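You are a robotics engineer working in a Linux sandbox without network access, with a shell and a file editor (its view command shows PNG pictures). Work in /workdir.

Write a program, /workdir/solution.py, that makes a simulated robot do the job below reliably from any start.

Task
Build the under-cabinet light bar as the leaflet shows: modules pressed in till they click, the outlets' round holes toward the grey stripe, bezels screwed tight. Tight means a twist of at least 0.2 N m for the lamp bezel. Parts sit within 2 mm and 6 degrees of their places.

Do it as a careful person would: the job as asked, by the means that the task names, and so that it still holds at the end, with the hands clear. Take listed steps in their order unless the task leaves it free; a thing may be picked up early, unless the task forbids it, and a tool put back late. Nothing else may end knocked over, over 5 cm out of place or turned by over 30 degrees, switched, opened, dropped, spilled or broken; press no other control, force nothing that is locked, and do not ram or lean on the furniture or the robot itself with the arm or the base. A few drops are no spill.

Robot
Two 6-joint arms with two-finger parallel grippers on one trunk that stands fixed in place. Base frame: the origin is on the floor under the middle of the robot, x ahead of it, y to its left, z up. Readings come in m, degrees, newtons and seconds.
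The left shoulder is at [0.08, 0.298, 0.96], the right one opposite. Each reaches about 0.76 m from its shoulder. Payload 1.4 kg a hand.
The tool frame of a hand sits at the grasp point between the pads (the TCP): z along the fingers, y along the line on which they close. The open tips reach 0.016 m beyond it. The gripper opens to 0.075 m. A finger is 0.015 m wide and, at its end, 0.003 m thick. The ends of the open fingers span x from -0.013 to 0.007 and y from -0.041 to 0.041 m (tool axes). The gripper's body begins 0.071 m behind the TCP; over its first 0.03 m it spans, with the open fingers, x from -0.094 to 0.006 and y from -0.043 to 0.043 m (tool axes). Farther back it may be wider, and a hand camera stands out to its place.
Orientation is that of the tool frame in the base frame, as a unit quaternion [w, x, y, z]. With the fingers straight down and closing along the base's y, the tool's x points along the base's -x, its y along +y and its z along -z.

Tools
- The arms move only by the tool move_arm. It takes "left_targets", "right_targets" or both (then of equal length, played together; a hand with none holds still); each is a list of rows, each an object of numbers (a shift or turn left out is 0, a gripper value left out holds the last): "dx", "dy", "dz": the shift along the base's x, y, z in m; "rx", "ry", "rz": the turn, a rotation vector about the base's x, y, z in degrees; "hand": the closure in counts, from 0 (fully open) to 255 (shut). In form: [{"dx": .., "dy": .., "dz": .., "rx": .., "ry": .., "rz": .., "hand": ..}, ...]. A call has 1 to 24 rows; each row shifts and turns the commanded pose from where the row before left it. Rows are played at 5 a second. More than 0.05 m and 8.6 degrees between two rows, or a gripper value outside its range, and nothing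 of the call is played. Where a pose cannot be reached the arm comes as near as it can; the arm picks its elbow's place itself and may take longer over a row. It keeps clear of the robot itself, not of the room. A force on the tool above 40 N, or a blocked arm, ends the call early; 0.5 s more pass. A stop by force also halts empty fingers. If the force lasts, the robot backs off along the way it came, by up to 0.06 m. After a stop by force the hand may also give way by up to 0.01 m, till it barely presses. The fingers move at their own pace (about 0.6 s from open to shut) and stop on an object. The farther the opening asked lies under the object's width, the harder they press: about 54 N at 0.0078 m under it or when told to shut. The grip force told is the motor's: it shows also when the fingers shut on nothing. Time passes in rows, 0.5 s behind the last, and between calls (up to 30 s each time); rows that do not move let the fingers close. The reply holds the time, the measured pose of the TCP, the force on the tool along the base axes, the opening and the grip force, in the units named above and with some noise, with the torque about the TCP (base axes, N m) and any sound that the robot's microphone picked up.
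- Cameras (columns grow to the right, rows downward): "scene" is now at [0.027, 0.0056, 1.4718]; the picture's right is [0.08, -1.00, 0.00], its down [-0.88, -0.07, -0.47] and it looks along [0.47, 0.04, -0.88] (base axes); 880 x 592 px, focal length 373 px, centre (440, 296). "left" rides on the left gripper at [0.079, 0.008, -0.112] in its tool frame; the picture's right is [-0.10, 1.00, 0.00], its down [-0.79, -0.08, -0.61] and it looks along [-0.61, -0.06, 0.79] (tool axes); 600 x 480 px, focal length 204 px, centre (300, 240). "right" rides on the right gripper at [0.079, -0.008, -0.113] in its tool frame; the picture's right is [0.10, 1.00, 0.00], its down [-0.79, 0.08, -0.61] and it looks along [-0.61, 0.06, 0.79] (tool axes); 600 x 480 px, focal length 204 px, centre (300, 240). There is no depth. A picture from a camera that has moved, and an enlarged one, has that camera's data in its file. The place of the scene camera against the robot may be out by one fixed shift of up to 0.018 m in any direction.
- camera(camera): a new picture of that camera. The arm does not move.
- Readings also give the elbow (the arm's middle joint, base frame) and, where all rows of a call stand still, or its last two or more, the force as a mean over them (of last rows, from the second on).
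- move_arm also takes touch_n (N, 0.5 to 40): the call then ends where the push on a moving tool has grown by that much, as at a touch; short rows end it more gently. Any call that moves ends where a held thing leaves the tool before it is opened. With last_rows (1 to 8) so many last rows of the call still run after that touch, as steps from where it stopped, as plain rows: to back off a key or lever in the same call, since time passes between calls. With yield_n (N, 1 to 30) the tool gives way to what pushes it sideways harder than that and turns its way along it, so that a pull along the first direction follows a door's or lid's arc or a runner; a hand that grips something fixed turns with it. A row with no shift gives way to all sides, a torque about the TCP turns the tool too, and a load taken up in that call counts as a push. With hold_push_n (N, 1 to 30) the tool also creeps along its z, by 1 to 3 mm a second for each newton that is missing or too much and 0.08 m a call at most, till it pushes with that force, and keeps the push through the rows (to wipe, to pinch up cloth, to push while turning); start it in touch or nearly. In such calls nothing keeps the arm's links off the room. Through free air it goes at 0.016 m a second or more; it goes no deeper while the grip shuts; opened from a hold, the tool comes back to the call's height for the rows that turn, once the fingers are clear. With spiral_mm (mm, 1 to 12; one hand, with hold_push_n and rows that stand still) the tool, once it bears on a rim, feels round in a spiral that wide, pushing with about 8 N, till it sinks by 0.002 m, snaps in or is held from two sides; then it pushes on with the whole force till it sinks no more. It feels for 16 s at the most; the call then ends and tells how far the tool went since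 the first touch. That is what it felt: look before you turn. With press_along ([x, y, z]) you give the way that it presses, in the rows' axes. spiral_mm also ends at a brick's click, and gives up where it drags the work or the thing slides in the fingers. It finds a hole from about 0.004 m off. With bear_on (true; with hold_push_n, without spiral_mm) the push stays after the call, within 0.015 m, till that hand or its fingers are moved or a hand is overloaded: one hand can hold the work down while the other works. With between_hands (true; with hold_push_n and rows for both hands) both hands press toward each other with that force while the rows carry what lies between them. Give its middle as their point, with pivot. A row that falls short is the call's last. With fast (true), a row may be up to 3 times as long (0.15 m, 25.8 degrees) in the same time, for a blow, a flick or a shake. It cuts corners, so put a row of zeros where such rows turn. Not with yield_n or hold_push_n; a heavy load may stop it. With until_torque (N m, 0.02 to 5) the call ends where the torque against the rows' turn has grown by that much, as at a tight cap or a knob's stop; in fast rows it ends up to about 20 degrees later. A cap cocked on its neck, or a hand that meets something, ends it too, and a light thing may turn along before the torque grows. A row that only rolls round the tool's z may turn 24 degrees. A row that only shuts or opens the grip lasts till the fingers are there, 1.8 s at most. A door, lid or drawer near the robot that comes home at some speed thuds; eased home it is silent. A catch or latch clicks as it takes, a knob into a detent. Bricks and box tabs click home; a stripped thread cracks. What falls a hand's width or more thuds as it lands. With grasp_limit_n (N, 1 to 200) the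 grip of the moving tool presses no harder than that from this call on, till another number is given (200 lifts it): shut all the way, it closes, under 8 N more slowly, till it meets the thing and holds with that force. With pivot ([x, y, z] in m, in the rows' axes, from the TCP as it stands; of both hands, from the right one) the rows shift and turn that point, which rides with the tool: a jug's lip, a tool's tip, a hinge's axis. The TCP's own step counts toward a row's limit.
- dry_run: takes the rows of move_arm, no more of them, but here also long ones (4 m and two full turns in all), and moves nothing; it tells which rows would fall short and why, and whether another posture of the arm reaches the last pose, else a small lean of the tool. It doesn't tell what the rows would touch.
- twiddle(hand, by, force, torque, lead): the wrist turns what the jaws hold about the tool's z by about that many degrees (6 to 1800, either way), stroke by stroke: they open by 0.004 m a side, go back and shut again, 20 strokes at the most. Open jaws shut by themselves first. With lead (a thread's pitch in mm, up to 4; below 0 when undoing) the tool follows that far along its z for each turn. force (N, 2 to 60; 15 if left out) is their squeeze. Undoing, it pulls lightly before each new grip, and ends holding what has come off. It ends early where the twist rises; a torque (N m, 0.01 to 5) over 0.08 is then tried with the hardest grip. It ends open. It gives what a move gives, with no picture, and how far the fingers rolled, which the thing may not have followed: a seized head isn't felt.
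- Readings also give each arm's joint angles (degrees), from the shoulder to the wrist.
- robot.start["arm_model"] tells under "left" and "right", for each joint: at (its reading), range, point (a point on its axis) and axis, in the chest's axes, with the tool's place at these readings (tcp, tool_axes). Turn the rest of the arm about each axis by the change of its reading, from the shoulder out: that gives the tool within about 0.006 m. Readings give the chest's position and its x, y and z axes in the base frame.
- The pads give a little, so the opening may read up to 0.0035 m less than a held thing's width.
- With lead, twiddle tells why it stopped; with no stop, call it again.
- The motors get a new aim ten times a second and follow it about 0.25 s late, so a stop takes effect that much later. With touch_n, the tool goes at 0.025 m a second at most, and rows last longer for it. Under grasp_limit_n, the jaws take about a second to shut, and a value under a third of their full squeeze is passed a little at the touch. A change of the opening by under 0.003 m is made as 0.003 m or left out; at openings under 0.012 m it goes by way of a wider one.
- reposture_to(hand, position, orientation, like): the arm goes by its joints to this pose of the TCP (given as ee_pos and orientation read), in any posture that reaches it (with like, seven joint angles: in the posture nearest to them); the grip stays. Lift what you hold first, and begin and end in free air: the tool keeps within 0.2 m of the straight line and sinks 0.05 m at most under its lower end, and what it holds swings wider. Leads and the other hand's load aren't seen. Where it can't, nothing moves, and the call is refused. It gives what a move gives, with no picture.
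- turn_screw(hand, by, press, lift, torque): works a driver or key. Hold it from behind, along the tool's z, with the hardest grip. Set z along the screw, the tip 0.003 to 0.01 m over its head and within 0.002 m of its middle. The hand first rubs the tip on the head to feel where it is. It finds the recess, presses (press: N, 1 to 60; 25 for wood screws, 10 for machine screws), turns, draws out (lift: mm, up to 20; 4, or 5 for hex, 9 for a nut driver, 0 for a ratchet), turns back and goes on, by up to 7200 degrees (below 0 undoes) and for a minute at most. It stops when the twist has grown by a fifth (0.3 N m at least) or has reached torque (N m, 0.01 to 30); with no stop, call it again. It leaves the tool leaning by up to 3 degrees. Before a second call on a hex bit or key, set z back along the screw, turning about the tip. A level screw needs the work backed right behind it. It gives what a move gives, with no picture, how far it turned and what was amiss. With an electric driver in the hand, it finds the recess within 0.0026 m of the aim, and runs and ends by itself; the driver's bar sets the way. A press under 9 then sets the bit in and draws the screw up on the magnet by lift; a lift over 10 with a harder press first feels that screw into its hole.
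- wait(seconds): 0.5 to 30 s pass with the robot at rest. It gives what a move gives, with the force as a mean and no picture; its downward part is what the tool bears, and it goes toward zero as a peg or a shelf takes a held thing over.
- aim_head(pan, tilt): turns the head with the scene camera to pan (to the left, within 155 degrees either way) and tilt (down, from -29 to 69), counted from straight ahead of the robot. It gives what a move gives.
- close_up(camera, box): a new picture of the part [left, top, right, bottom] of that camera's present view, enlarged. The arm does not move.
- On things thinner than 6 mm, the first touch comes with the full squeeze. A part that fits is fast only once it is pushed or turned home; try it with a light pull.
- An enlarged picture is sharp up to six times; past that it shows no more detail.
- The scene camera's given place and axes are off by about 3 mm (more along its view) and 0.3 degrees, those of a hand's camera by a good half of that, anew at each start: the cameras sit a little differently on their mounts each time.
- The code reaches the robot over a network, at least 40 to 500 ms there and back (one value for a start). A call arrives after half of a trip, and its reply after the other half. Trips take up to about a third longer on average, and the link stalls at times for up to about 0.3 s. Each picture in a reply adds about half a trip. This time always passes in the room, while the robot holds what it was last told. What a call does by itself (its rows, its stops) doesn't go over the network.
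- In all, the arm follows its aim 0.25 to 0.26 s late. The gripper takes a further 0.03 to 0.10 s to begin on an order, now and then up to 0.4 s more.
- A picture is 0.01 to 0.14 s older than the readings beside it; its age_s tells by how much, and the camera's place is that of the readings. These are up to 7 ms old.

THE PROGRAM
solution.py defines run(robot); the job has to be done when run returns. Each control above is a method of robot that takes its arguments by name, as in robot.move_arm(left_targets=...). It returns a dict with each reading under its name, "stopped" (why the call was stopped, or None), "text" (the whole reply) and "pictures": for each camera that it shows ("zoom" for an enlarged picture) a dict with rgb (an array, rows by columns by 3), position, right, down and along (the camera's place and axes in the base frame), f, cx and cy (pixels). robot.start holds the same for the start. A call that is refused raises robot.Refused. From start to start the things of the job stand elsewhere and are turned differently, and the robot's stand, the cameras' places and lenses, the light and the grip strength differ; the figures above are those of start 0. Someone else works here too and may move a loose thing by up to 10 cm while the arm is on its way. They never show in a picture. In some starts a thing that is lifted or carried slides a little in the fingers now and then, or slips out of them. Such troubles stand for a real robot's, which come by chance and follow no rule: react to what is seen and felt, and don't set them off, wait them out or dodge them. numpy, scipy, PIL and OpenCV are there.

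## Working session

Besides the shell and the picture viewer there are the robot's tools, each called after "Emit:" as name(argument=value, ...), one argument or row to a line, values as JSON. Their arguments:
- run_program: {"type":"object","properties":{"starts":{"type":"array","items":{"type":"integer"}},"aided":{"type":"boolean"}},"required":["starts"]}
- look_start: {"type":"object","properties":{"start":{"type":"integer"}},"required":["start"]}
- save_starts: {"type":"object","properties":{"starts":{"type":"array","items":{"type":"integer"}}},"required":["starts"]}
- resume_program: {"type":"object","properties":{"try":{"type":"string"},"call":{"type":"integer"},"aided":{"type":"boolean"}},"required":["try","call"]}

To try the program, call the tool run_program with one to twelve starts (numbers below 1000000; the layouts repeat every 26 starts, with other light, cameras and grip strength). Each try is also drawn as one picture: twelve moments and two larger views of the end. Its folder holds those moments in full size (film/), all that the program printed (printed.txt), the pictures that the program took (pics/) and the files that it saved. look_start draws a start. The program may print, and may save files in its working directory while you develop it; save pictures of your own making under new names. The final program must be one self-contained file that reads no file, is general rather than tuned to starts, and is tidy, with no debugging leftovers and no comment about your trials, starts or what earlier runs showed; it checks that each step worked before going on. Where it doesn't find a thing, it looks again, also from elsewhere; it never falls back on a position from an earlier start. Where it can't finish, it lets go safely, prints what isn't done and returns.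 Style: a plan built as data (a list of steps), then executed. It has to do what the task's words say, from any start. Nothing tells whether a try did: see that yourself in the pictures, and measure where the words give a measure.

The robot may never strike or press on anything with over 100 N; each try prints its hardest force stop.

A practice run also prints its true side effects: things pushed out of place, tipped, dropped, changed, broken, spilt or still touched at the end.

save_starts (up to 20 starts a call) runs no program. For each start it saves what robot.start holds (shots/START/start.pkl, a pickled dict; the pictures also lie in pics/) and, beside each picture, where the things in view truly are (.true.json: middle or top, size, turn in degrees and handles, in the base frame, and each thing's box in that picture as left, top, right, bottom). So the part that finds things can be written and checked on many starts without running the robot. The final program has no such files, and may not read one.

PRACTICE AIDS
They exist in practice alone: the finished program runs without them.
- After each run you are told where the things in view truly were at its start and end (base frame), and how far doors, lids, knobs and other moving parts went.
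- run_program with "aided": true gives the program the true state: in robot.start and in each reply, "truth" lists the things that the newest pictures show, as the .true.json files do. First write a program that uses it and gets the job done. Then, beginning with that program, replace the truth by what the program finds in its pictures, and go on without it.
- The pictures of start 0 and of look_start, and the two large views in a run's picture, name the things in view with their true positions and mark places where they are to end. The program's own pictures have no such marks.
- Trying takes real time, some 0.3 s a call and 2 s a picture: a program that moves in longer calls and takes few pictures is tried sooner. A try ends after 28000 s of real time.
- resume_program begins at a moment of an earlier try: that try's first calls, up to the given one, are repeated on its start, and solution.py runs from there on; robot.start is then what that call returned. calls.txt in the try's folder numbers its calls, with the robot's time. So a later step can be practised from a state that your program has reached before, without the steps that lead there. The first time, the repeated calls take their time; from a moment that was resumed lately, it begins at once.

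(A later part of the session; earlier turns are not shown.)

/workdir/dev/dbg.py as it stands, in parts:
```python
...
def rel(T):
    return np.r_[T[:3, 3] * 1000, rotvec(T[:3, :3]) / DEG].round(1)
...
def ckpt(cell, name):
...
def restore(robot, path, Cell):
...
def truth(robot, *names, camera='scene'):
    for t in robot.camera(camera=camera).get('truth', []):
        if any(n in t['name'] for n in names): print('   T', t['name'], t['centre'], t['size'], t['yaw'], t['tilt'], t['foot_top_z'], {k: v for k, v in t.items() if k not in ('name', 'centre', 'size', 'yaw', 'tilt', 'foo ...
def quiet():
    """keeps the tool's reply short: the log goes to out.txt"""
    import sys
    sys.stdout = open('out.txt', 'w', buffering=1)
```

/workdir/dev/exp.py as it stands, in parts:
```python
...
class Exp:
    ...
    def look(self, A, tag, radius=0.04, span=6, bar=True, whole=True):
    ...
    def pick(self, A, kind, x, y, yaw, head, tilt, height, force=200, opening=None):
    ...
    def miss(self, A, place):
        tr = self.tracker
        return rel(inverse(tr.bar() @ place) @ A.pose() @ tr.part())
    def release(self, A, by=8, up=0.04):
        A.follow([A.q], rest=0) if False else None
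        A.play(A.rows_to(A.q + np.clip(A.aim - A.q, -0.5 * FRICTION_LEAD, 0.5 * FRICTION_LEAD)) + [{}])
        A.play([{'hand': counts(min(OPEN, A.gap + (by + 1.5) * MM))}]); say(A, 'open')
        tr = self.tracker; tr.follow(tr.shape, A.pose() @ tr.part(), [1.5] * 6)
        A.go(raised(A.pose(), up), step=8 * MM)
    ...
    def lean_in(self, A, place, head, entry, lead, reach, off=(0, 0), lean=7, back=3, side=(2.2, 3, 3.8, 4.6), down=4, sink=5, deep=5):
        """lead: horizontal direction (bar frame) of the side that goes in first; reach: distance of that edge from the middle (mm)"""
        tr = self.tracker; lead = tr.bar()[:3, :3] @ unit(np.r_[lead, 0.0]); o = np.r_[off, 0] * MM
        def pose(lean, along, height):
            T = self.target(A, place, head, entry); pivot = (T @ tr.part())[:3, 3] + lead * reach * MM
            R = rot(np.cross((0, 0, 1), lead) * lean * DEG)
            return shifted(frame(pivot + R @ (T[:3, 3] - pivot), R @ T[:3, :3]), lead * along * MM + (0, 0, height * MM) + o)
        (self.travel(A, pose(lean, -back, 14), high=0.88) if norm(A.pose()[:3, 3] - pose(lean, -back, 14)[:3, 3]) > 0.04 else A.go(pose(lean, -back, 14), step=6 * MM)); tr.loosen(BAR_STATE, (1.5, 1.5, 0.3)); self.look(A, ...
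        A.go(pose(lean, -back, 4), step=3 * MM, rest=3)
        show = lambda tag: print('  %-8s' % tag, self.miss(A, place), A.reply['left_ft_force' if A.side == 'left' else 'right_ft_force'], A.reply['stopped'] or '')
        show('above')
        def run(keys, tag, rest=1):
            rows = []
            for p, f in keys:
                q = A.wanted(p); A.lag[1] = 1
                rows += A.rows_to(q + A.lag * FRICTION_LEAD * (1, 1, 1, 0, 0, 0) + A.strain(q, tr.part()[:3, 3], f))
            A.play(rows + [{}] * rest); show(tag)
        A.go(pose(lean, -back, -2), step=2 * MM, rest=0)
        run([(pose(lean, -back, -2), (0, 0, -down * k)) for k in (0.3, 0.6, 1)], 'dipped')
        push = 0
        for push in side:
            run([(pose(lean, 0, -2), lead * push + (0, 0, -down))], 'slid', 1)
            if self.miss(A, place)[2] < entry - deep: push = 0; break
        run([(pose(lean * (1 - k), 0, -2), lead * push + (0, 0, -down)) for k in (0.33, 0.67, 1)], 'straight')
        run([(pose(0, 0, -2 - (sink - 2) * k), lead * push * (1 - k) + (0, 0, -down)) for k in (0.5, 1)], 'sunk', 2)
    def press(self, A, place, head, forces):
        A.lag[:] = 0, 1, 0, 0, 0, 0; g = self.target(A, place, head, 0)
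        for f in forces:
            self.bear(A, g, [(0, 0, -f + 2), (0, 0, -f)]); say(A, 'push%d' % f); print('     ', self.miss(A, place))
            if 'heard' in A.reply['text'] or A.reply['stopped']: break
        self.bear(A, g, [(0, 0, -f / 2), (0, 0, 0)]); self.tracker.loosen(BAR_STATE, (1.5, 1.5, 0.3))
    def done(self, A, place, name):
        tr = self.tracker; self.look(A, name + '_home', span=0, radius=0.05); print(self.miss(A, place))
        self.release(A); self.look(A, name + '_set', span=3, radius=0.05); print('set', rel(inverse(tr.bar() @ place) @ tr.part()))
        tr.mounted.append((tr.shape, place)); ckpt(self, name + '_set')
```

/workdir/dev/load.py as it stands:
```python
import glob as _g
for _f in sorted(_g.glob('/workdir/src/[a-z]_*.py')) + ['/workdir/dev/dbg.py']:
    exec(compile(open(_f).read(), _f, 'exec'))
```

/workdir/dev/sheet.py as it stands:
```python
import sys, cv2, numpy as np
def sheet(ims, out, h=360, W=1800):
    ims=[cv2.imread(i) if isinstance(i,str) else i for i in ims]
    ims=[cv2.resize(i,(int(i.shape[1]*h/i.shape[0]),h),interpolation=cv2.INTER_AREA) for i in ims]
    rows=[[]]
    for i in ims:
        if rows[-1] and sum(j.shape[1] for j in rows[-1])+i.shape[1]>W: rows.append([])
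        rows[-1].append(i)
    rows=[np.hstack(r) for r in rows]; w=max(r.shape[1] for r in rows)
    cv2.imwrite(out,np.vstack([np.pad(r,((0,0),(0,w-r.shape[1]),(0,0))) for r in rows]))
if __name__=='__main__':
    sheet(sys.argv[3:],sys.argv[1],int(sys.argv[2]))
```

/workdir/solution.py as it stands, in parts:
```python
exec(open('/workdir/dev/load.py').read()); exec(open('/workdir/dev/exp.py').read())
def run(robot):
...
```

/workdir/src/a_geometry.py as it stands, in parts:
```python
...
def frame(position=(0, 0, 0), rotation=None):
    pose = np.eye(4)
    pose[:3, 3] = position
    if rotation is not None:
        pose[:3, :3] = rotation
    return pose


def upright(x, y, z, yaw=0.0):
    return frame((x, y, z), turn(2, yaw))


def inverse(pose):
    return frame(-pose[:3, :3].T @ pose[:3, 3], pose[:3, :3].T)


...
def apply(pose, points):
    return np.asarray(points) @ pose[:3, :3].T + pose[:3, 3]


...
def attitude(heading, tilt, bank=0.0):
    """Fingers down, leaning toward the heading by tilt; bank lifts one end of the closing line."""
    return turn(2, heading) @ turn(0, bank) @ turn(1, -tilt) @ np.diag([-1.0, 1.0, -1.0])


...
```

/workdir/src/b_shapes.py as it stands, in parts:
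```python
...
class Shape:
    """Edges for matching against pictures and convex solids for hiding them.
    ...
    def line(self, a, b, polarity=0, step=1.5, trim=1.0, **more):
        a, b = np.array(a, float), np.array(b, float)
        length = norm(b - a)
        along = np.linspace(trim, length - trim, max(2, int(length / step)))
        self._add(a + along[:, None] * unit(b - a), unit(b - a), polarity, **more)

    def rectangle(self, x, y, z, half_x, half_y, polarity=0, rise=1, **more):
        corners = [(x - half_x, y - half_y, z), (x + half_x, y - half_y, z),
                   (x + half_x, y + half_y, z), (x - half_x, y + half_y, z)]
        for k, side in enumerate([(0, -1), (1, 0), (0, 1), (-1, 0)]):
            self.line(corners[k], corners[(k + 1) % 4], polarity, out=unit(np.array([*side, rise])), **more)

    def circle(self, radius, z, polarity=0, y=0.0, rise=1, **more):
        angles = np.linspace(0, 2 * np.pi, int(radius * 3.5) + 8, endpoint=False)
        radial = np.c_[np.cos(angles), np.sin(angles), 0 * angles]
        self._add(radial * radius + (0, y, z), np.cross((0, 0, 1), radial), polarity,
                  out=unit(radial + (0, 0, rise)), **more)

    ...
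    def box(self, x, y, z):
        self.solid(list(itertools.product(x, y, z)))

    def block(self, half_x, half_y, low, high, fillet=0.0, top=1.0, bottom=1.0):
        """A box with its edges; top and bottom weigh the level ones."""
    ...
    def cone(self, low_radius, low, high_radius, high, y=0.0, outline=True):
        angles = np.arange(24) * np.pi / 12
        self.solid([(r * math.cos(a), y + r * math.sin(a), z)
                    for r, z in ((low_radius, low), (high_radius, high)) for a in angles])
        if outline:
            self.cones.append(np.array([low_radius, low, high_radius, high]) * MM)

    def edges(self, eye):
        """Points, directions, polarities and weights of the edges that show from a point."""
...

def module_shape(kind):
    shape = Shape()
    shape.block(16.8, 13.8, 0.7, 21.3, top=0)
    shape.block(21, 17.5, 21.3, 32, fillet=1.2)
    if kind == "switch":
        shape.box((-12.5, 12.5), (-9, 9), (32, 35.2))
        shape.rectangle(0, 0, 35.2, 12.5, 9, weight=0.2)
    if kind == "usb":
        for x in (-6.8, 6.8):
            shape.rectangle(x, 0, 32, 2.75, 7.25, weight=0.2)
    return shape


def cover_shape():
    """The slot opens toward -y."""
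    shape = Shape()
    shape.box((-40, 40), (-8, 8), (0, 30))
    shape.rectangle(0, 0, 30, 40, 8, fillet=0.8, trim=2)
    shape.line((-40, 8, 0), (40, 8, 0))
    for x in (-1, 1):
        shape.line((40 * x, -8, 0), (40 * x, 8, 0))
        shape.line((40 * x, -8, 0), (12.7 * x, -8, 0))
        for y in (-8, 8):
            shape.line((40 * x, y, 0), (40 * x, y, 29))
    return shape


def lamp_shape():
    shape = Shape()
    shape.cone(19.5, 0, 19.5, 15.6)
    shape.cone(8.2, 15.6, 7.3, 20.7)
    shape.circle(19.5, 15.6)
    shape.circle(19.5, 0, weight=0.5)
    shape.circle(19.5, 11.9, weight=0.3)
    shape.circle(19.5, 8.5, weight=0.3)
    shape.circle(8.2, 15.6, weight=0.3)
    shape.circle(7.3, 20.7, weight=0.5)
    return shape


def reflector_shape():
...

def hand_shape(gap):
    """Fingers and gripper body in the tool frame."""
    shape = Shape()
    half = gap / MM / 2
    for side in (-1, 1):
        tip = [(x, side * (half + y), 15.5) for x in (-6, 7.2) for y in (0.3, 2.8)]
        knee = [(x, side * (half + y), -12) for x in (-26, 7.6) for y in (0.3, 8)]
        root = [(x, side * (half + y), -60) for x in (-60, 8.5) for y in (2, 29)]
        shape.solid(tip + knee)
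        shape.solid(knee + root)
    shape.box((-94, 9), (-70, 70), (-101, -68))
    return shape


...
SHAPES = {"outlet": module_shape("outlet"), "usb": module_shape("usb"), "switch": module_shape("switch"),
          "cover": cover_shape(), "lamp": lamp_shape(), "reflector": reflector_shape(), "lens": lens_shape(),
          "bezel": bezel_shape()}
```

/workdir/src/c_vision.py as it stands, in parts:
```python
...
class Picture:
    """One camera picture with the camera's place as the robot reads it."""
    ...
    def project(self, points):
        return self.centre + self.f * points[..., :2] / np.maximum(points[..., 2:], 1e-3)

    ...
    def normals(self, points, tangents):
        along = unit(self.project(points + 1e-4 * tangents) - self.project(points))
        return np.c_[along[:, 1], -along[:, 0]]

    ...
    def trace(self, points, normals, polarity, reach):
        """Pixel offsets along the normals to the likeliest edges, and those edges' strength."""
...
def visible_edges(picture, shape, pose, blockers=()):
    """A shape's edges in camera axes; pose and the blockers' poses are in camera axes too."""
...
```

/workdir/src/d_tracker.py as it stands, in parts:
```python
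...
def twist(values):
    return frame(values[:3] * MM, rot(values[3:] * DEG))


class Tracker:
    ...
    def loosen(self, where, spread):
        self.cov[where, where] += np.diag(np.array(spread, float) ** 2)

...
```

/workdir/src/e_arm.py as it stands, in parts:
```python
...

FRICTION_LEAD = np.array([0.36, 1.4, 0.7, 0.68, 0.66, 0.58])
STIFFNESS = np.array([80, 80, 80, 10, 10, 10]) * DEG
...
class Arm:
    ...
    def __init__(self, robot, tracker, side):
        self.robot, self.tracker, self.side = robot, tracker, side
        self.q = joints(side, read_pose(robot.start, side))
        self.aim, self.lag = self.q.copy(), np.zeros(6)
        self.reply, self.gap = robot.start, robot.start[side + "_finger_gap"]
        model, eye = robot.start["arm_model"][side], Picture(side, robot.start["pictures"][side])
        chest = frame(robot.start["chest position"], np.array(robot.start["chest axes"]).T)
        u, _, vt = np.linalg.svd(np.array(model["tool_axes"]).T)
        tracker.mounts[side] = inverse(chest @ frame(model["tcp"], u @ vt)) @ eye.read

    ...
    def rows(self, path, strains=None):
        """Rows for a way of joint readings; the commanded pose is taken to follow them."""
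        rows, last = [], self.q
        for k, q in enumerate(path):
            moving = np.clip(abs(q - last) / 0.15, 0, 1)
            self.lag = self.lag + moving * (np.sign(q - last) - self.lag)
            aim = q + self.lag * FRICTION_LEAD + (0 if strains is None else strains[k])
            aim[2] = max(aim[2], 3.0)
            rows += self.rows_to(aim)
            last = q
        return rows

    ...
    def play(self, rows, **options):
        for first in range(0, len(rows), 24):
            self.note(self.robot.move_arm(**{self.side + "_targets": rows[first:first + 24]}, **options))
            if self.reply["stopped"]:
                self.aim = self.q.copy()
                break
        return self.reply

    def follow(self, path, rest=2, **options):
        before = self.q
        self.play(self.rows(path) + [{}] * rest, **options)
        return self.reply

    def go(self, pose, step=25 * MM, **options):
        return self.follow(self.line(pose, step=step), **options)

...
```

```bash
cd /workdir && cat runs/020_start0/out.txt | cut -c7-100
```

```text
 lamp_445 {'bar': 0.94, 'part': 0.78} part [ 1.2 -1.4 -0.   0.   0.  -0. ] bar [525.6 118.5  -
 lamp_445 {'bar': 0.89, 'part': 0.77} part [ 0.7 -0.6 -0.   0.   0.   0.1] bar [525.2 119.1  -
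 lamp_445 {'bar': 0.8, 'part': 0.78} part [ 1.2 -0.2  0.   0.   0.   0.1] bar [525.6 119.4  -0
 lamp_445 {'bar': 0.91, 'part': 0.77} part [ 0.9  0.2  0.   0.   0.  -0.3] bar [525.3 119.7  -
 lamp_445 {'bar': 0.91, 'part': 0.78} part [ 0.6  0.5  0.  -0.   0.  -0.7] bar [525.  119.9  -
 bezel_359 {'bar': 0.86, 'part': 0.76} part [ 0.1  1.4  0.  -0.  -0.   0. ] bar [524.3 120.6  
 bezel_359 {'bar': 0.84, 'part': 0.81} part [ 0.5  1.2  0.  -0.   0.   0.1] bar [524.5 120.4  
 bezel_359 {'bar': 0.82, 'part': 0.79} part [-0.3  0.8  0.  -0.  -0.   2.3] bar [523.9 120.2  
 bezel_359 {'bar': 0.87, 'part': 0.7} part [-0.2  1.   0.  -0.  -0.   0.1] bar [524.1 120.7  -
 bezel_359 {'bar': 0.94, 'part': 0.74} part [-0.2  0.9  0.  -0.  -0.  -0.8] bar [524.1 120.7  
 cover_319 {'bar': 0.78, 'part': 0.47} part [ 0.8  0.8 -0.  -0.   0.  -0.5] bar [524.1 120.8  
 cover_319 {'bar': 0.0, 'part': 0.69} part [ 0.7  1.2 -0.  -0.   0.  -0.5] bar [524.  120.9  -
 cover_319 {'bar': 0.8, 'part': 0.52} part [ 1.3  1.7 -0.  -0.  -0.  -0.1] bar [524.5 120.3  -
 cover_319 {'bar': 0.93, 'part': 0.53} part [ 1.   2.  -0.  -0.  -0.  -0.1] bar [524.6 120.2  
 cover_319 {'bar': 0.87, 'part': 0.58} part [ 1.   2.  -0.  -0.   0.  -0.1] bar [524.6 120.2  
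 reflector_545 {'bar': 0.9, 'part': 0.65} part [-0.1 -0.8  0.  -0.  -0.  -0.3] bar [524.5 120.
 reflector_545 {'bar': 0.92, 'part': 0.76} part [-0.4 -0.8  0.  -0.  -0.  -0.5] bar [524.4 120
 reflector_545 {'bar': 0.86, 'part': 0.75} part [-0.3 -1.   0.  -0.  -0.   0.2] bar [524.5 120
 reflector_545 {'bar': 0.81, 'part': 0.64} part [-0.1 -1.   0.  -0.  -0.   0.2] bar [524.6 120
 reflector_545 {'bar': 0.88, 'part': 0.76} part [-0.2 -1.   0.  -0.  -0.   0.1] bar [524.6 120
 usb_302 {'bar': 0.8, 'part': 0.67} part [-1.2  0.1  0.   0.   0.   0.2] bar [524.4 120.5  -0.
 usb_302 {'bar': 0.84, 'part': 0.69} part [-0.7  0.9 -0.   0.   0.   0.1] bar [524.3 120.4  -0
 usb_302 {'bar': 0.82, 'part': 0.62} part [ 0.7  1.   0.   0.   0.  -0.2] bar [524.4 120.4  -0
 usb_302 {'bar': 0.86, 'part': 0.76} part [ 1.   1.1  0.   0.   0.  -0.2] bar [524.2 120.5  -0
 usb_302 {'bar': 0.84, 'part': 0.71} part [ 1.2  1.   0.   0.   0.  -0.2] bar [524.2 120.6  -0
 lens_401 {'bar': 0.93, 'part': 0.9} part [-1.4 -0.4 -0.   0.   0.   0.4] bar [523.9 119.5  -0
 lens_401 {'bar': 0.96, 'part': 0.88} part [-1.5  0.  -0.   0.   0.   0.5] bar [523.9 119.5  -
 lens_401 {'bar': 0.9, 'part': 0.84} part [-2.  -0.4 -0.   0.   0.   0.4] bar [523.7 118.8  -0
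 lens_401 {'bar': 0.93, 'part': 0.91} part [-2.1 -0.7 -0.   0.   0.   0. ] bar [523.6 118.4  -
 lens_401 {'bar': 0.93, 'part': 0.9} part [-1.9 -0.4 -0.  -0.   0.  -0.3] bar [523.7 118.5  -0
 reflector_423 {'bar': 0.9, 'part': 0.47} part [-1.5 -0.8  0.  -0.  -0.   0. ] bar [523.8 118.
 reflector_423 {'bar': 0.92, 'part': 0.44} part [-1.5 -0.2  0.  -0.  -0.   1.6] bar [523.9 118
 reflector_423 {'bar': 0.83, 'part': 0.51} part [-1.5 -0.4  0.  -0.  -0.   0.9] bar [523.8 118
 reflector_423 {'bar': 0.96, 'part': 0.49} part [-1.5 -0.3  0.   0.  -0.   0.9] bar [523.9 118
 reflector_423 {'bar': 0.9, 'part': 0.5} part [-1.5 -0.4  0.   0.  -0.   1. ] bar [523.8 118.6
 outlet_433 {'bar': 0.84, 'part': 0.8} part [-0.8 -2.  -0.  -0.   0.  -0.6] bar [523.9 118.7  
 outlet_433 {'bar': 0.96, 'part': 0.87} part [-0.8 -2.1 -0.  -0.   0.  -0.6] bar [523.9 118.6 
 outlet_433 {'bar': 0.85, 'part': 0.77} part [-0.7 -2.2 -0.  -0.   0.  -0.6] bar [523.9 118.5 
 outlet_433 {'bar': 0.97, 'part': 0.83} part [-0.8 -2.2 -0.  -0.   0.  -0.6] bar [524.  118.4 
 outlet_433 {'bar': 0.9, 'part': 0.84} part [-0.9 -2.1 -0.  -0.   0.  -0.6] bar [524.  118.5  
 outlet_569 {'bar': 0.86, 'part': 0.7} part [-2.5  0.6 -0.  -0.  -0.  -0.3] bar [523.9 118.4  
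 outlet_569 {'bar': 0.94, 'part': 0.69} part [-2.4  0.5 -0.   0.   0.  -0.3] bar [524.  118.5 
 outlet_569 {'bar': 0.88, 'part': 0.79} part [-2.1  0.3 -0.   0.   0.  -0.3] bar [524.1 118.6 
 outlet_569 {'bar': 0.93, 'part': 0.71} part [-2.1  0.3 -0.   0.   0.  -0.3] bar [524.1 118.7 
 outlet_569 {'bar': 0.86, 'part': 0.68} part [-2.1  0.2 -0.   0.   0.  -0.3] bar [524.2 118.6 
 switch_650 {'bar': 0.94, 'part': 0.72} part [-0.5 -1.9 -0.   0.  -0.   0.1] bar [523.9 117.8 
 switch_650 {'bar': 0.95, 'part': 0.75} part [-0.8 -3.   0.  -0.   0.  -0.1] bar [523.7 117.4 
 cover_666 {'bar': 0.0, 'part': 0.6} part [-0.3  1.6 -0.   0.   0.   0.5] bar [523.7 117.4  -0
 cover_666 {'bar': 0.81, 'part': 0.57} part [-2.6  2.8 -0.   0.   0.   0.4] bar [523.7 117.4  
 cover_666 {'bar': 0.0, 'part': 0.66} part [-2.7  2.8 -0.   0.   0.   0.4] bar [523.7 117.4  -
```

```bash
cd /workdir && cat > dev/calib.py <<'E'
exec(open('/workdir/dev/load.py').read())
import sys
def module(p, kind):
    s = Shape(); s.block(p['bx'], p['by'], p['b0'], p['c0'], top=0); s.block(p['cx'], p['cy'], p['c0'], p['c1'], fillet=p['f'])
    if kind == 'switch': s.box((-p['rx'], p['rx']), (-p['ry'], p['ry']), (p['c1'], p['rz'])); s.rectangle(0, 0, p['rz'], p['rx'], p['ry'], weight=0.3)
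    if kind == 'usb':
        for x in (-p['ux'], p['ux']): s.rectangle(x, 0, p['c1'], p['uw'], p['uh'], weight=0.2)
    return s
def lamp(p, kind):
    s = Shape(); s.cone(p['r'], 0, p['r'], p['h']); s.cone(p['l0'], p['h'], p['l1'], p['lh'])
    s.circle(p['r'], p['h']); s.circle(p['r'], p['z0'], weight=.5); s.circle(p['r'], p['b1'], weight=.3); s.circle(p['r'], p['b0'], weight=.3); s.circle(p['l0'], p['h'], weight=.3); s.circle(p['l1'], p['lh'], weight=.5); return s
def reflector(p, kind):
    s = Shape(); s.cone(p['r'], 0, p['r'], p['h']); s.circle(p['r'], p['h']); s.circle(p['ri'], p['h']); s.circle(p['r'], p['z0'], weight=.5)
    s.circle(p['ri'], p['z1'], weight=.7); s.circle(p['rh'], p['z2']); s.circle(p['rh'], p['z0'], weight=.5); s.openings = [(p['ri'], p['h']), (p['rh'], p['z2'])]; return s
def lens(p, kind):
    s = Shape(); s.cone(p['r'], p['z0'], p['r'], p['z1']); s.circle(p['r'], p['z1']); s.circle(p['r'], p['z0']); return s
def bezel(p, kind):
    s = Shape(); s.cone(p['r'], 0, p['r'], p['h0']); s.circle(p['rt'], p['h']); s.circle(p['ri'], p['h'], -1); s.circle(p['r'], p['z0'], weight=.5); return s
def cover(p, kind):
    s = Shape(); X, Y, H = p['x'], p['y'], p['h']; s.block(X, Y, p['z0'], H, fillet=p['f'], bottom=0)
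    s.line((-X, Y, p['z0']), (X, Y, p['z0']))
    for x in (-1, 1):
        s.line((X * x, -Y, p['z0']), (X * x, Y, p['z0'])); s.line((X * x, -Y, p['z0']), (p['n'] * x, -Y, p['z0'])); s.line((p['n'] * x, -Y, 0), (p['n'] * x, -Y, p['sh']))
    s.line((-p['n'], -Y, p['sh']), (p['n'], -Y, p['sh']))
    return s
M = dict(bx=16.8, by=13.8, b0=0.7, c0=21.3, cx=21, cy=17.5, c1=32, f=1.2)
MODELS = dict(outlet=(module, M), usb=(module, dict(M, ux=6.8, uw=2.75, uh=7.25)), switch=(module, dict(M, rx=12.5, ry=9, rz=35.2)),
    lamp=(lamp, dict(r=19.4, h=15.6, l0=8.2, l1=7.3, lh=20.7, z0=0, b1=11.9, b0=8.5)), reflector=(reflector, dict(r=19.2, h=11, ri=16.2, z0=0, z1=6.5, rh=9, z2=3)),
    lens=(lens, dict(r=19.5, z0=4, z1=10.1)), bezel=(bezel, dict(r=28, h0=37.3, rt=26.3, h=39, ri=15.6, z0=0)), cover=(cover, dict(x=40, y=8, h=30, f=0.8, z0=0, n=12.7, sh=24.5)))
def load(f):
    out = []
    for cam, rgb, fo, c, read, hand, part, bar, hp in pickle.load(open(f, 'rb')):
        p = Picture(cam, dict(rgb=rgb, f=fo, cx=c[0], cy=c[1], position=read[:3, 3], right=read[:3, 0], down=read[:3, 1], along=read[:3, 2])); p.hand = hand
        out.append((p, part, bar, hp))
    return out
def all_edges(shape, pose):
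    old = shape.hides, shape.openings; shape.hides = lambda p, e, m: np.zeros(len(p), bool); shape.openings = []
    e = shape.edges(inverse(pose)[:3, 3]); shape.hides, shape.openings = old; return e
def calibrate(kind, files):
    make, P = MODELS[kind]; P = dict(P); P0 = dict(P); names = list(P); V = [load(f)[-1] for f in files]; X = np.zeros((len(V), 6)); n = len(names)
    for reach in (1.5, 1.2, 1.0, 0.7, 0.5, 0.4, 0.4):
        N = np.zeros((n + 6 * len(V),) * 2); g = np.zeros(len(N)); S = make(P, kind); Sd = [make(dict(P, **{k: P[k] + 1e-5}), kind) for k in names]; stats = []
        for v, (pic, part, bar, hp) in enumerate(V):
            T = part @ twist(X[v]); e0 = all_edges(S, T)
            vis = visible_edges(pic, S, T, [(hand_shape(pic.hand[2]), hp, 1.2 * MM), (BAR, bar, -0.5 * MM)])
            cam = apply(T, e0[:, :3]); keep = np.array([abs(vis[:, :3] - c).sum(1).min() < 1e-9 for c in cam]); pts = cam[keep]; e = e0[keep]
            nor = pic.normals(pts, e[:, 3:6] @ T[:3, :3].T); sc = pic.f / pts[:, 2] * MM
            off, st = pic.trace(pts, nor, e[:, 6], reach * np.median(sc)); uv = pic.project(pts)
            J = np.zeros((len(pts), len(N)))
            for k in range(n):
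                ek = all_edges(Sd[k], T)
                if len(ek) == len(e0): J[:, k] = ((pic.project(apply(T, ek[keep, :3])) - uv) * nor).sum(1) / 1e-5
            for k in range(6): J[:, n + 6 * v + k] = ((pic.project(apply(T @ twist(np.eye(6)[k] * 1e-3), e[:, :3])) - uv) * nor).sum(1) / 1e-3
            r = off / sc; w = e[:, 7] * st ** 2 / (1 + (r / max(0.15, 0.4 * reach)) ** 2) ** 2 / 0.25 ** 2 / 3; J /= sc[:, None]
            N += J.T @ (J * w[:, None]); g += J.T @ (w * r); stats.append(((abs(r) < 0.25) & (st > .35)) @ e[:, 7] / e[:, 7].sum())
        prior = np.r_[np.full(n, 1.5), np.tile([0.4, 0.4, 0.3, 0.1, 0.1, 0.4], len(V))] ** -2.0
        cur = np.r_[[P[k] - P0[k] for k in names], X.ravel()]; C = np.linalg.inv(N + np.diag(prior)); d = C @ (g - prior * cur)
        for k, name in enumerate(names): P[name] += d[k]
        X += d[n:].reshape(-1, 6)
    print(kind, ' '.join('%s=%.2f(%.2f)' % (k, P[k], math.sqrt(C[i, i])) for i, k in enumerate(names)), 'hit', np.round(np.array(stats) * 100).astype(int))
    ims = []
    for v, (pic, part, bar, hp) in enumerate(V):
        e = visible_edges(pic, make(P, kind), part @ twist(X[v]), [(hand_shape(pic.hand[2]), hp, 1.2 * MM)]); im = cv2.resize(pic.rgb[:, :, ::-1], None, fx=1.5, fy=1.5, interpolation=cv2.INTER_CUBIC)
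        for u, w in pic.project(e[:, :3]) * 1.5 - 0.5: cv2.circle(im, (int(u * 16), int(w * 16)), 16, (255, 0, 255), -1, cv2.LINE_AA, 4)
        cv2.imwrite('/tmp/cal_%s_%d.png' % (kind, v), im[60:-60, 120:-120])
if __name__ == '__main__':
    for kind in sys.argv[1:] or MODELS: calibrate(kind, sorted(glob.glob('/workdir/runs/020_start0/fits/*_%s_*.pkl' % kind)))
E
python dev/calib.py; python dev/sheet.py /tmp/a.png 400 /tmp/cal_reflector_[1568].png /tmp/cal_cover_[0236].png /tmp/cal_outlet_[16].png /tmp/cal_bezel_[13].png
```

```text
outlet bx=17.18(0.05) by=14.12(0.05) b0=1.42(0.19) c0=21.18(0.21) cx=21.07(0.08) cy=17.55(0.07) c1=32.08(0.19) f=1.59(0.34) hit [92 92 92 93 93 89 90 90 90 83]
usb bx=17.17(0.06) by=14.24(0.12) b0=1.42(0.30) c0=21.07(0.28) cx=21.03(0.09) cy=17.39(0.13) c1=32.13(0.26) f=1.34(0.45) ux=6.78(0.14) uw=2.41(0.14) uh=6.85(0.25) hit [96 73 87 81 95]
switch bx=17.32(0.25) by=14.06(0.09) b0=0.74(0.37) c0=21.32(0.39) cx=21.09(0.23) cy=17.53(0.16) c1=32.08(0.34) f=1.50(0.73) rx=13.03(0.32) ry=8.91(0.21) rz=35.00(0.29) hit [89 91]
lamp r=19.47(0.04) h=15.62(0.22) l0=8.53(0.13) l1=7.20(0.08) lh=20.61(0.24) z0=0.53(0.26) b1=11.59(0.27) b0=8.35(0.27) hit [90 86 90 89 92]
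reflector r=19.30(0.03) h=10.89(0.17) ri=16.34(0.04) z0=0.85(0.21) z1=6.40(0.19) rh=9.11(0.04) z2=3.37(0.18) hit [91 86 86 88 90 85 73 86 89 89]
lens r=19.46(0.04) z0=3.99(0.25) z1=10.06(0.23) hit [96 93 90 96 96]
bezel r=28.58(0.07) h0=37.30(1.50) rt=26.28(0.05) h=38.98(0.22) ri=15.79(0.04) z0=0.86(0.32) hit [92 91 89 93 92]
cover x=40.11(0.09) y=7.71(0.07) h=29.89(0.19) f=0.64(0.32) z0=0.29(0.21) n=12.75(0.46) sh=25.00(0.27) hit [87 73 73 81 72 69 81 78]
```

View /tmp/a.png

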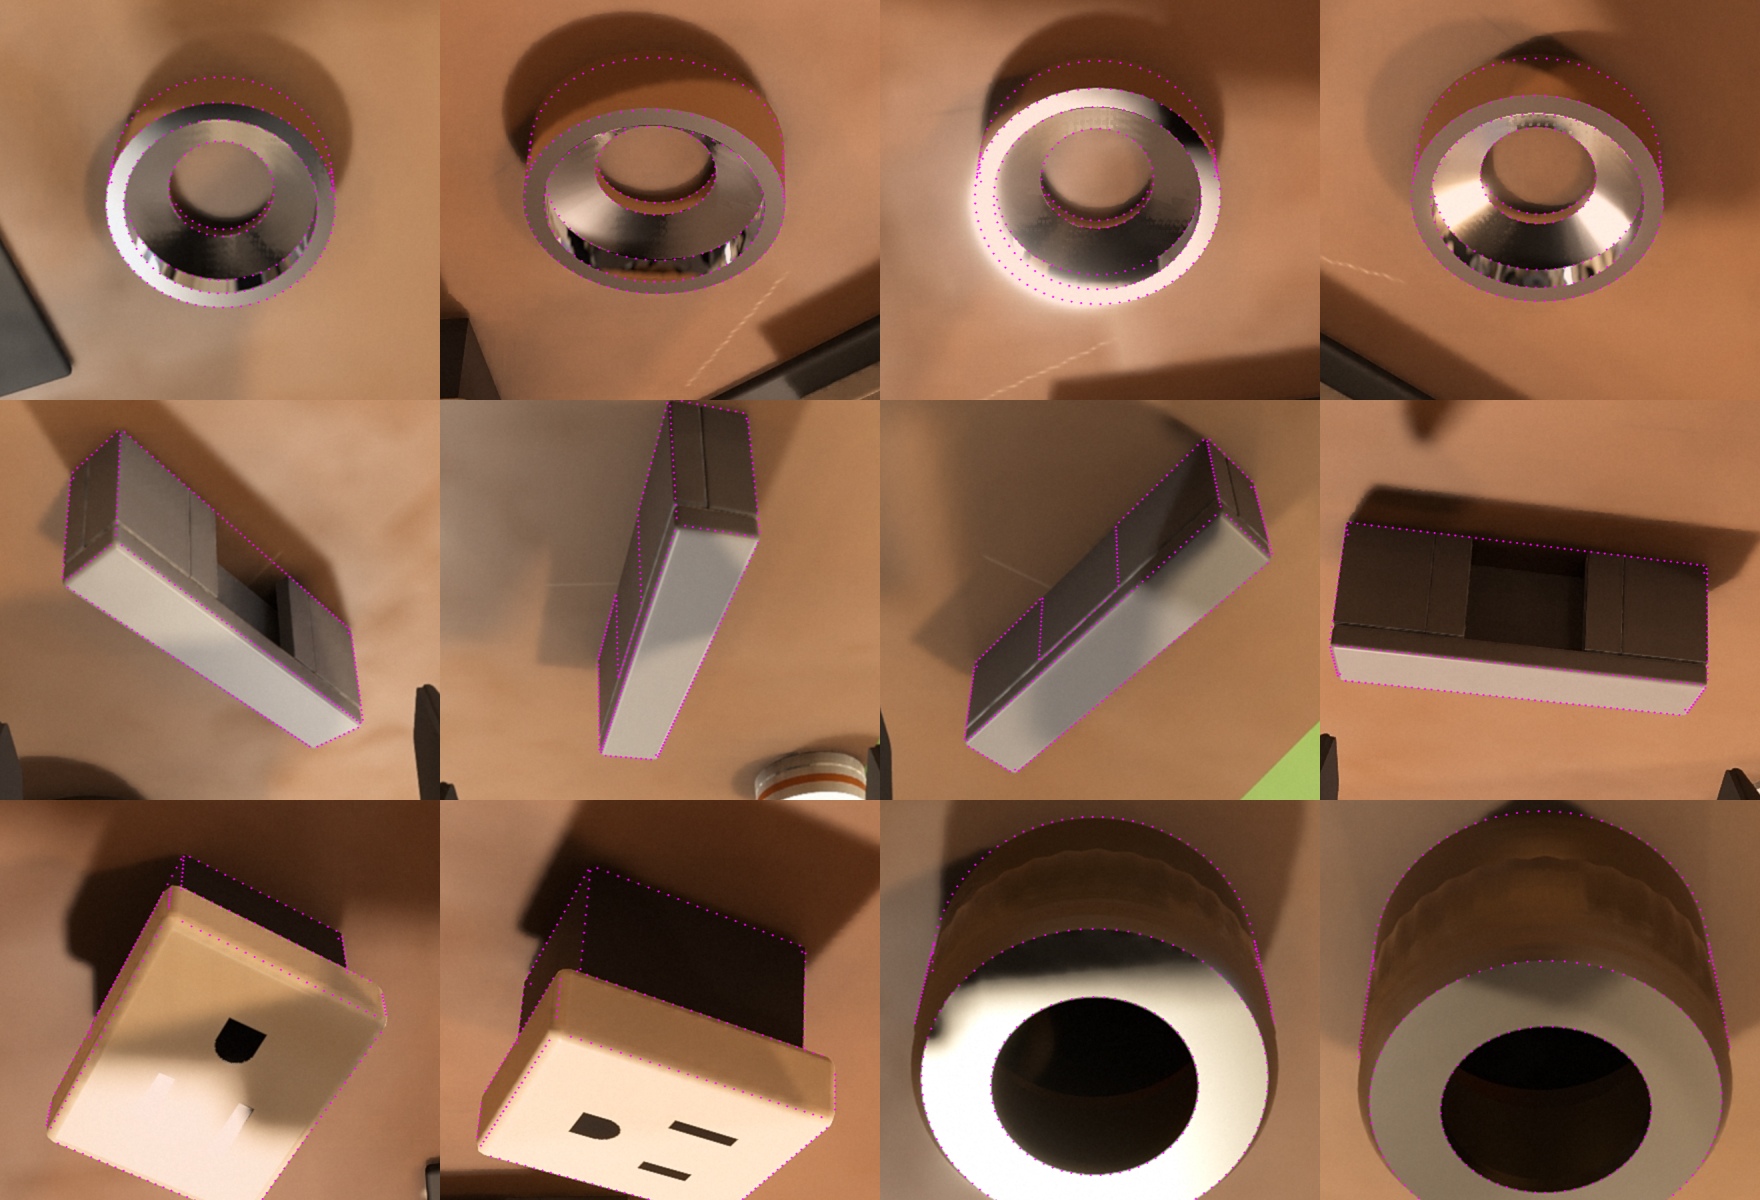

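```bash
cd /workdir && python - <<'E'
s=open('/workdir/src/b_shapes.py').read()
a=s.index("def module_shape"); b=s.index("def hand_shape")
s=s[:a]+'''def module_shape(kind):
    shape = Shape()
    shape.block(17.2, 14.2, 1.4, 21.2, top=0)
    shape.block(21.05, 17.5, 21.2, 32.05, fillet=1.5)
    if kind == "switch":
        shape.box((-13, 13), (-8.9, 8.9), (32, 35))
        shape.rectangle(0, 0, 35, 13, 8.9, weight=0.3)
    if kind == "usb":
        for x in (-6.8, 6.8):
            shape.rectangle(x, 0, 32.05, 2.4, 6.85, weight=0.2)
    return shape


def cover_shape():
    """The slot opens toward -y."""
    shape = Shape()
    shape.block(40.05, 7.75, 0.2, 29.9, fillet=0.65, bottom=0)
    shape.line((-40, 7.75, 0.2), (40, 7.75, 0.2))
    for x in (-1, 1):
        shape.line((40 * x, -7.75, 0.2), (40 * x, 7.75, 0.2))
        shape.line((40 * x, -7.75, 0.2), (12.75 * x, -7.75, 0.2))
    return shape


def lamp_shape():
    shape = Shape()
    shape.cone(19.4, 0, 19.4, 15.6)
    shape.cone(8.5, 15.6, 7.2, 20.6)
    shape.circle(19.4, 15.6)
    shape.circle(19.4, 0.5, weight=0.5)
    shape.circle(19.4, 11.6, weight=0.3)
    shape.circle(19.4, 8.35, weight=0.3)
    shape.circle(8.5, 15.6, weight=0.3)
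    shape.circle(7.2, 20.6, weight=0.5)
    return shape


def reflector_shape():
    shape = Shape()
    shape.cone(19.25, 0, 19.25, 10.9)
    shape.circle(19.25, 10.9)
    shape.circle(19.25, 0.8, weight=0.3)
    shape.circle(16.3, 10.9)
    shape.circle(16.3, 6.4, weight=0.7)
    shape.circle(9.1, 3.4)
    shape.circle(9.1, 0.8, weight=0.5)
    shape.openings = [(16.3, 10.9), (9.1, 3.4)]
    return shape


def lens_shape():
    shape = Shape()
    shape.cone(19.45, 4, 19.45, 10.05)
    shape.circle(19.45, 10.05)
    shape.circle(19.45, 4)
    return shape


def bezel_shape():
    shape = Shape()
    shape.cone(28, 0, 28.7, 30)
    shape.cone(28.5, 30, 28, 37.3, outline=False)
    shape.circle(26.3, 39)
    shape.circle(15.8, 39, -1)
    shape.circle(28, 0.1, weight=0.5)
    return shape


'''+s[b:]
open('/workdir/src/b_shapes.py','w').write(s)
s=open('/workdir/src/e_arm.py').read()
s=s.replace("""        self.aim, self.lag = self.q.copy(), np.zeros(6)
""","""        self.aim, self.lag = self.q.copy(), np.zeros(6)
        self.friction, self.doubt = FRICTION.copy(), np.full(6, 0.5)
""")
s=s.replace("FRICTION_LEAD = ","FRICTION = ").replace("self.lag * FRICTION_LEAD","self.lag * self.friction")
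s=s.replace("self.aim = self.q.copy()\n                break","self.aim, self.doubt = self.q.copy(), np.full(6, 2.0)\n                break")
s=s.replace('''    def follow(self, path, rest=2, **options):
        before = self.q
        self.play(self.rows(path) + [{}] * rest, **options)
        return self.reply
''','''    def follow(self, path, rest=2, free=True, **options):
        before = path[-4] if len(path) > 3 else self.q
        self.play(self.rows(path) + [{}] * rest, **options)
        if free and rest and not self.reply["stopped"]:
            self.learn(path[-1], path[-1] - before)
        return self.reply

    def learn(self, goal, travel):
        """Where the joints come to rest in free air tells of their aim and their friction."""
        sure = (abs(travel) > 0.6) & (travel * self.lag > 0)
        error = sure * np.clip(self.q - goal, -2, 2)
        self.doubt += 0.01
        gain = sure * self.doubt / (self.doubt + 0.15)
        self.aim = self.aim + gain * error
        self.doubt *= 1 - gain
        self.friction = np.clip(self.friction - 0.12 * (1 - gain) * self.lag * error, 0.4 * FRICTION, 2 * FRICTION)
''')
open('/workdir/src/e_arm.py','w').write(s)
s=open('/workdir/dev/exp.py').read()
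s=s.replace("FRICTION_LEAD","A.friction").replace("A.go(pose(lean, -back, -2), step=2 * MM, rest=0)","A.go(pose(lean, -back, -2), step=2 * MM, rest=0, free=False)")
s=s.replace("R = rot(np.cross((0, 0, 1), lead) * lean * DEG)","R = rot(np.cross((0, 0, 1), lead) * lean * DEG * np.sign(reach))")
open('/workdir/dev/exp.py','w').write(s)
E
cat > solution.py <<'E'
exec(open('/workdir/dev/load.py').read()); exec(open('/workdir/dev/exp.py').read())
def run(robot):
    quiet()
    c = restore(robot, '/workdir/runs/018_start0/ck_usb_set.pkl', Exp); A = c.arms['left']; tr = c.tracker; A.doubt[:] = 2
    tr.mounted.append((SHAPES['usb'], upright(0, -0.062, -0.0212))); head = -20; lead = (math.cos(head * DEG), math.sin(head * DEG))
    for T in (frame((0.42, 0.2, 0.9), attitude(20, 10)), frame((0.48, 0.1, 0.86), attitude(-20, 25))): A.go(T); print(rel(inverse(T) @ A.pose()), A.doubt)
    for kind, xy, h, z, entry, reach, lean, back in (('lamp', (0.445, 0.112), 8.5, 0, 5.8, 19.5, 6, 2), ('reflector', (0.545, 0.397), 3, 15.6, 5, -9, 7, 2), ('lens', (0.401, 0.008), 5, 22.4, 4.1, 16, 6, 2)):
        c.pick(A, kind, *xy, 0, -10, 24, h); ckpt(c, kind + '_held'); place = frame((0, 0, z * MM))
        c.lean_in(A, place, head, entry, lead, reach, lean=lean, back=back, side=(1.5, 2.2, 3), sink=entry + 1, deep=4)
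        tr.loosen(BAR_STATE, (1, 1, 0.2)); c.look(A, kind + '_in', span=2, radius=0.05); m = c.miss(A, place); print('in', m); ckpt(c, kind + '_in')
        if m[2] > 2.8: return
        c.press(A, place, head, (8, 12, 16, 20, 23)); c.done(A, place, kind); truth(robot, kind, camera='left')
    c.pick(A, 'bezel', 0.359, 0.244, 0, -10, 24, 22); ckpt(c, 'bezel_held'); print(A.friction * 10)
E
```

```text
(no output)
```

Emit:
resume_program(
  try="018_start0",
  call=157,
)

```text
start 0: the program ran to its end; ended at 250 s after 25 calls; force stops 0; side effects: lb led1 is still touched; picture: runs/021_start0/film.png
truly, at the start (base frame, m): reflector middle [0.64, 0.439, 0.746], turned 83.0 degrees; frosted lens middle [0.233, -0.004, 0.746], turned -53.0 degrees; reflector middle [0.545, 0.397, 0.746], turned 177.0 degrees; frosted lens middle [0.401, 0.008, 0.746], turned 61.0 degrees; reflector middle [0.423, -0.074, 0.746], turned 30.0 degrees; frosted lens middle [0.473, -0.243, 0.746], turned -138.0 degrees; end cover middle [0.666, -0.216, 0.755], turned 18.0 degrees; end cover middle [0.319, 0.384, 0.755], turned -103.0 degrees; lamp module middle [0.428, 0.439, 0.75], turned 69.0 degrees; lamp bezel middle [0.645, 0.313, 0.759], turned -62.0 degrees; lamp module middle [0.445, 0.112, 0.75], turned 93.0 degrees; lamp bezel middle [0.359, 0.244, 0.759], turned 144.0 degrees; lamp module middle [0.641, 0.231, 0.75], turned 41.0 degrees; lamp bezel middle [0.645, 0.058, 0.759], turned -21.0 degrees; outlet module middle [0.569, -0.187, 0.756], turned -15.0 degrees; outlet module middle [0.433, -0.147, 0.756], turned -127.0 degrees
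truly, at the end (base frame, m): frosted lens middle [0.233, -0.004, 0.746], turned -53.0 degrees; frosted lens middle [0.401, 0.008, 0.746], turned 61.0 degrees; reflector middle [0.423, -0.074, 0.746], turned 30.0 degrees; frosted lens middle [0.473, -0.243, 0.746], turned -138.0 degrees; end cover middle [0.666, -0.216, 0.755], turned 18.0 degrees; end cover middle [0.319, 0.384, 0.755], turned -103.0 degrees; lamp bezel middle [0.645, 0.313, 0.759], turned -62.0 degrees; lamp module middle [0.523, 0.12, 0.787], turned 83.0 degrees; lamp bezel middle [0.359, 0.244, 0.759], turned 144.0 degrees; lamp module middle [0.641, 0.231, 0.75], turned 41.0 degrees; lamp bezel middle [0.645, 0.058, 0.759], turned -21.0 degrees; outlet module middle [0.569, -0.187, 0.756], turned -15.0 degrees; outlet module middle [0.433, -0.147, 0.756], turned -127.0 degrees; charger module middle [0.522, 0.058, 0.769], turned 90.0 degrees; switch module middle [0.65, -0.032, 0.756], turned -97.0 degrees; light bar housing middle [0.523, 0.12, 0.761], turned -90.0 degrees
```

```bash
cd /workdir && cat > dev/show.sh <<'E'
cat $1/out.txt | sed 's/\] \[.*, \([-0-9.]*\)\] $/] \1/; s/stops so far: [0-9]*\(, the hardest at [0-9]* N\)\?//; s/ part \[.*//; s/ p \[.*\] F/ F/; s/  */ /g' | cut -c1-${2:-160}
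E
sh dev/show.sh runs/021_start0
```

```text
[ 0.6 2.5 1.7 -0.1 0.2 0.2] [0.1 0.1 0.1 0.1 0.1 0.1]
[ 6.9 -0.8 3.3 -0.4 1.3 -0.5] [0.1 0.1 0.1 0.1 0.1 0.1]
 look lamp_hover {'bar': 0.89, 'part': 0.83}
 err [-0. -0.6 0.1]
down t230 F [ 1. -0. 2.] T [0.0, 0.07, -0.07] g55.0 
 look lamp_down {'part': 0.85}
 err [ 0.9 -1. 0.8]
shut t232 F [-1. 0. 4.] T [-0.1, 0.06, -0.11] g37.4 
lifted t234 F [-1. -0. -3.] T [-0.07, -0.03, -0.05] g37.4 
 look lamp_held {'part': 0.78}
CKPT lamp_held call 169
 look lean {'bar': 0.92, 'part': 0.83}
 bar [523.8 119.1 -0.7]
 above [ 0.2 2.5 13. 1.3 5.6 -9.9] 2.7
 dipped [ -0.7 0. 5.4 1.6 5.3 -10.2] 5.0
 slid [ -0.3 -0.1 5.3 1.6 5.3 -10.2] 5.3
 slid [ 0. -0.4 5.4 1.6 5.2 -10.2] 5.0
 slid [ 0.3 -0.4 5.5 1.6 5.2 -10.2] 5.2
 straight [ 0.4 -0.4 3.2 0.2 0.5 -10.2] 8.5
 sunk [ -0.6 -0.3 2.3 0.1 0.2 -10.2] 10.2
 look lamp_in {'bar': 0.93, 'part': 0.78}
in [ -0.1 -0.2 3.4 0.2 0. -10.3]
CKPT lamp_in call 182
```

```bash
cd /workdir && python - <<'E'
s=open('solution.py').read()
s=s.replace("018_start0/ck_usb_set","021_start0/ck_lamp_in").replace("; A.doubt[:] = 2","").replace("tr.mounted.append((SHAPES['usb'], upright(0, -0.062, -0.0212))); ","")
s=s.replace("    for T in (frame((0.42, 0.2, 0.9), attitude(20, 10)), frame((0.48, 0.1, 0.86), attitude(-20, 25))): A.go(T); print(rel(inverse(T) @ A.pose()), A.doubt)\n","    c.press(A, frame(), head, (8, 12, 16, 20, 23)); c.done(A, frame(), 'lamp'); truth(robot, 'lamp m', camera='left')\n")
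s=s.replace("('lamp', (0.445, 0.112), 8.5, 0, 5.8, 19.5, 6, 2), ","").replace("m[2] > 2.8","m[2] > entry - 1.2")
open('solution.py','w').write(s)
E
```

```text
(no output)
```

Emit:
resume_program(
  try="021_start0",
  call=182,
)

```text
start 0: the program ran to its end; ended at 369 s after 98 calls; force stops 0; side effects: lb bezel1 is still touched; picture: runs/022_start0/film.png
truly, at the start (base frame, m): reflector middle [0.64, 0.439, 0.746], turned 83.0 degrees; frosted lens middle [0.233, -0.004, 0.746], turned -53.0 degrees; reflector middle [0.545, 0.397, 0.746], turned 177.0 degrees; frosted lens middle [0.401, 0.008, 0.746], turned 61.0 degrees; reflector middle [0.423, -0.074, 0.746], turned 30.0 degrees; frosted lens middle [0.473, -0.243, 0.746], turned -138.0 degrees; end cover middle [0.666, -0.216, 0.755], turned 18.0 degrees; end cover middle [0.319, 0.384, 0.755], turned -103.0 degrees; lamp module middle [0.428, 0.439, 0.75], turned 69.0 degrees; lamp bezel middle [0.645, 0.313, 0.759], turned -62.0 degrees; lamp module middle [0.445, 0.112, 0.75], turned 93.0 degrees; lamp bezel middle [0.359, 0.244, 0.759], turned 144.0 degrees; lamp module middle [0.641, 0.231, 0.75], turned 41.0 degrees; lamp bezel middle [0.645, 0.058, 0.759], turned -21.0 degrees; outlet module middle [0.569, -0.187, 0.756], turned -15.0 degrees; outlet module middle [0.433, -0.147, 0.756], turned -127.0 degrees
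truly, at the end (base frame, m): reflector middle [0.64, 0.439, 0.746], turned 83.0 degrees; frosted lens middle [0.233, -0.004, 0.746], turned -53.0 degrees; reflector middle [0.524, 0.12, 0.795], turned 170.0 degrees; frosted lens middle [0.524, 0.119, 0.802], turned 50.0 degrees; reflector middle [0.423, -0.074, 0.746], turned 30.0 degrees; frosted lens middle [0.473, -0.243, 0.746], turned -138.0 degrees; end cover middle [0.666, -0.216, 0.755], turned 18.0 degrees; end cover middle [0.319, 0.384, 0.755], turned -103.0 degrees; lamp module middle [0.428, 0.439, 0.75], turned 69.0 degrees; lamp bezel middle [0.645, 0.313, 0.759], turned -62.0 degrees; lamp module middle [0.523, 0.12, 0.784], turned 83.0 degrees; lamp bezel middle [0.359, 0.245, 0.802], turned 144.0 degrees; lamp module middle [0.641, 0.231, 0.75], turned 41.0 degrees; lamp bezel middle [0.645, 0.058, 0.759], turned -21.0 degrees; outlet module middle [0.569, -0.187, 0.756], turned -15.0 degrees; outlet module middle [0.433, -0.147, 0.756], turned -127.0 degrees
```

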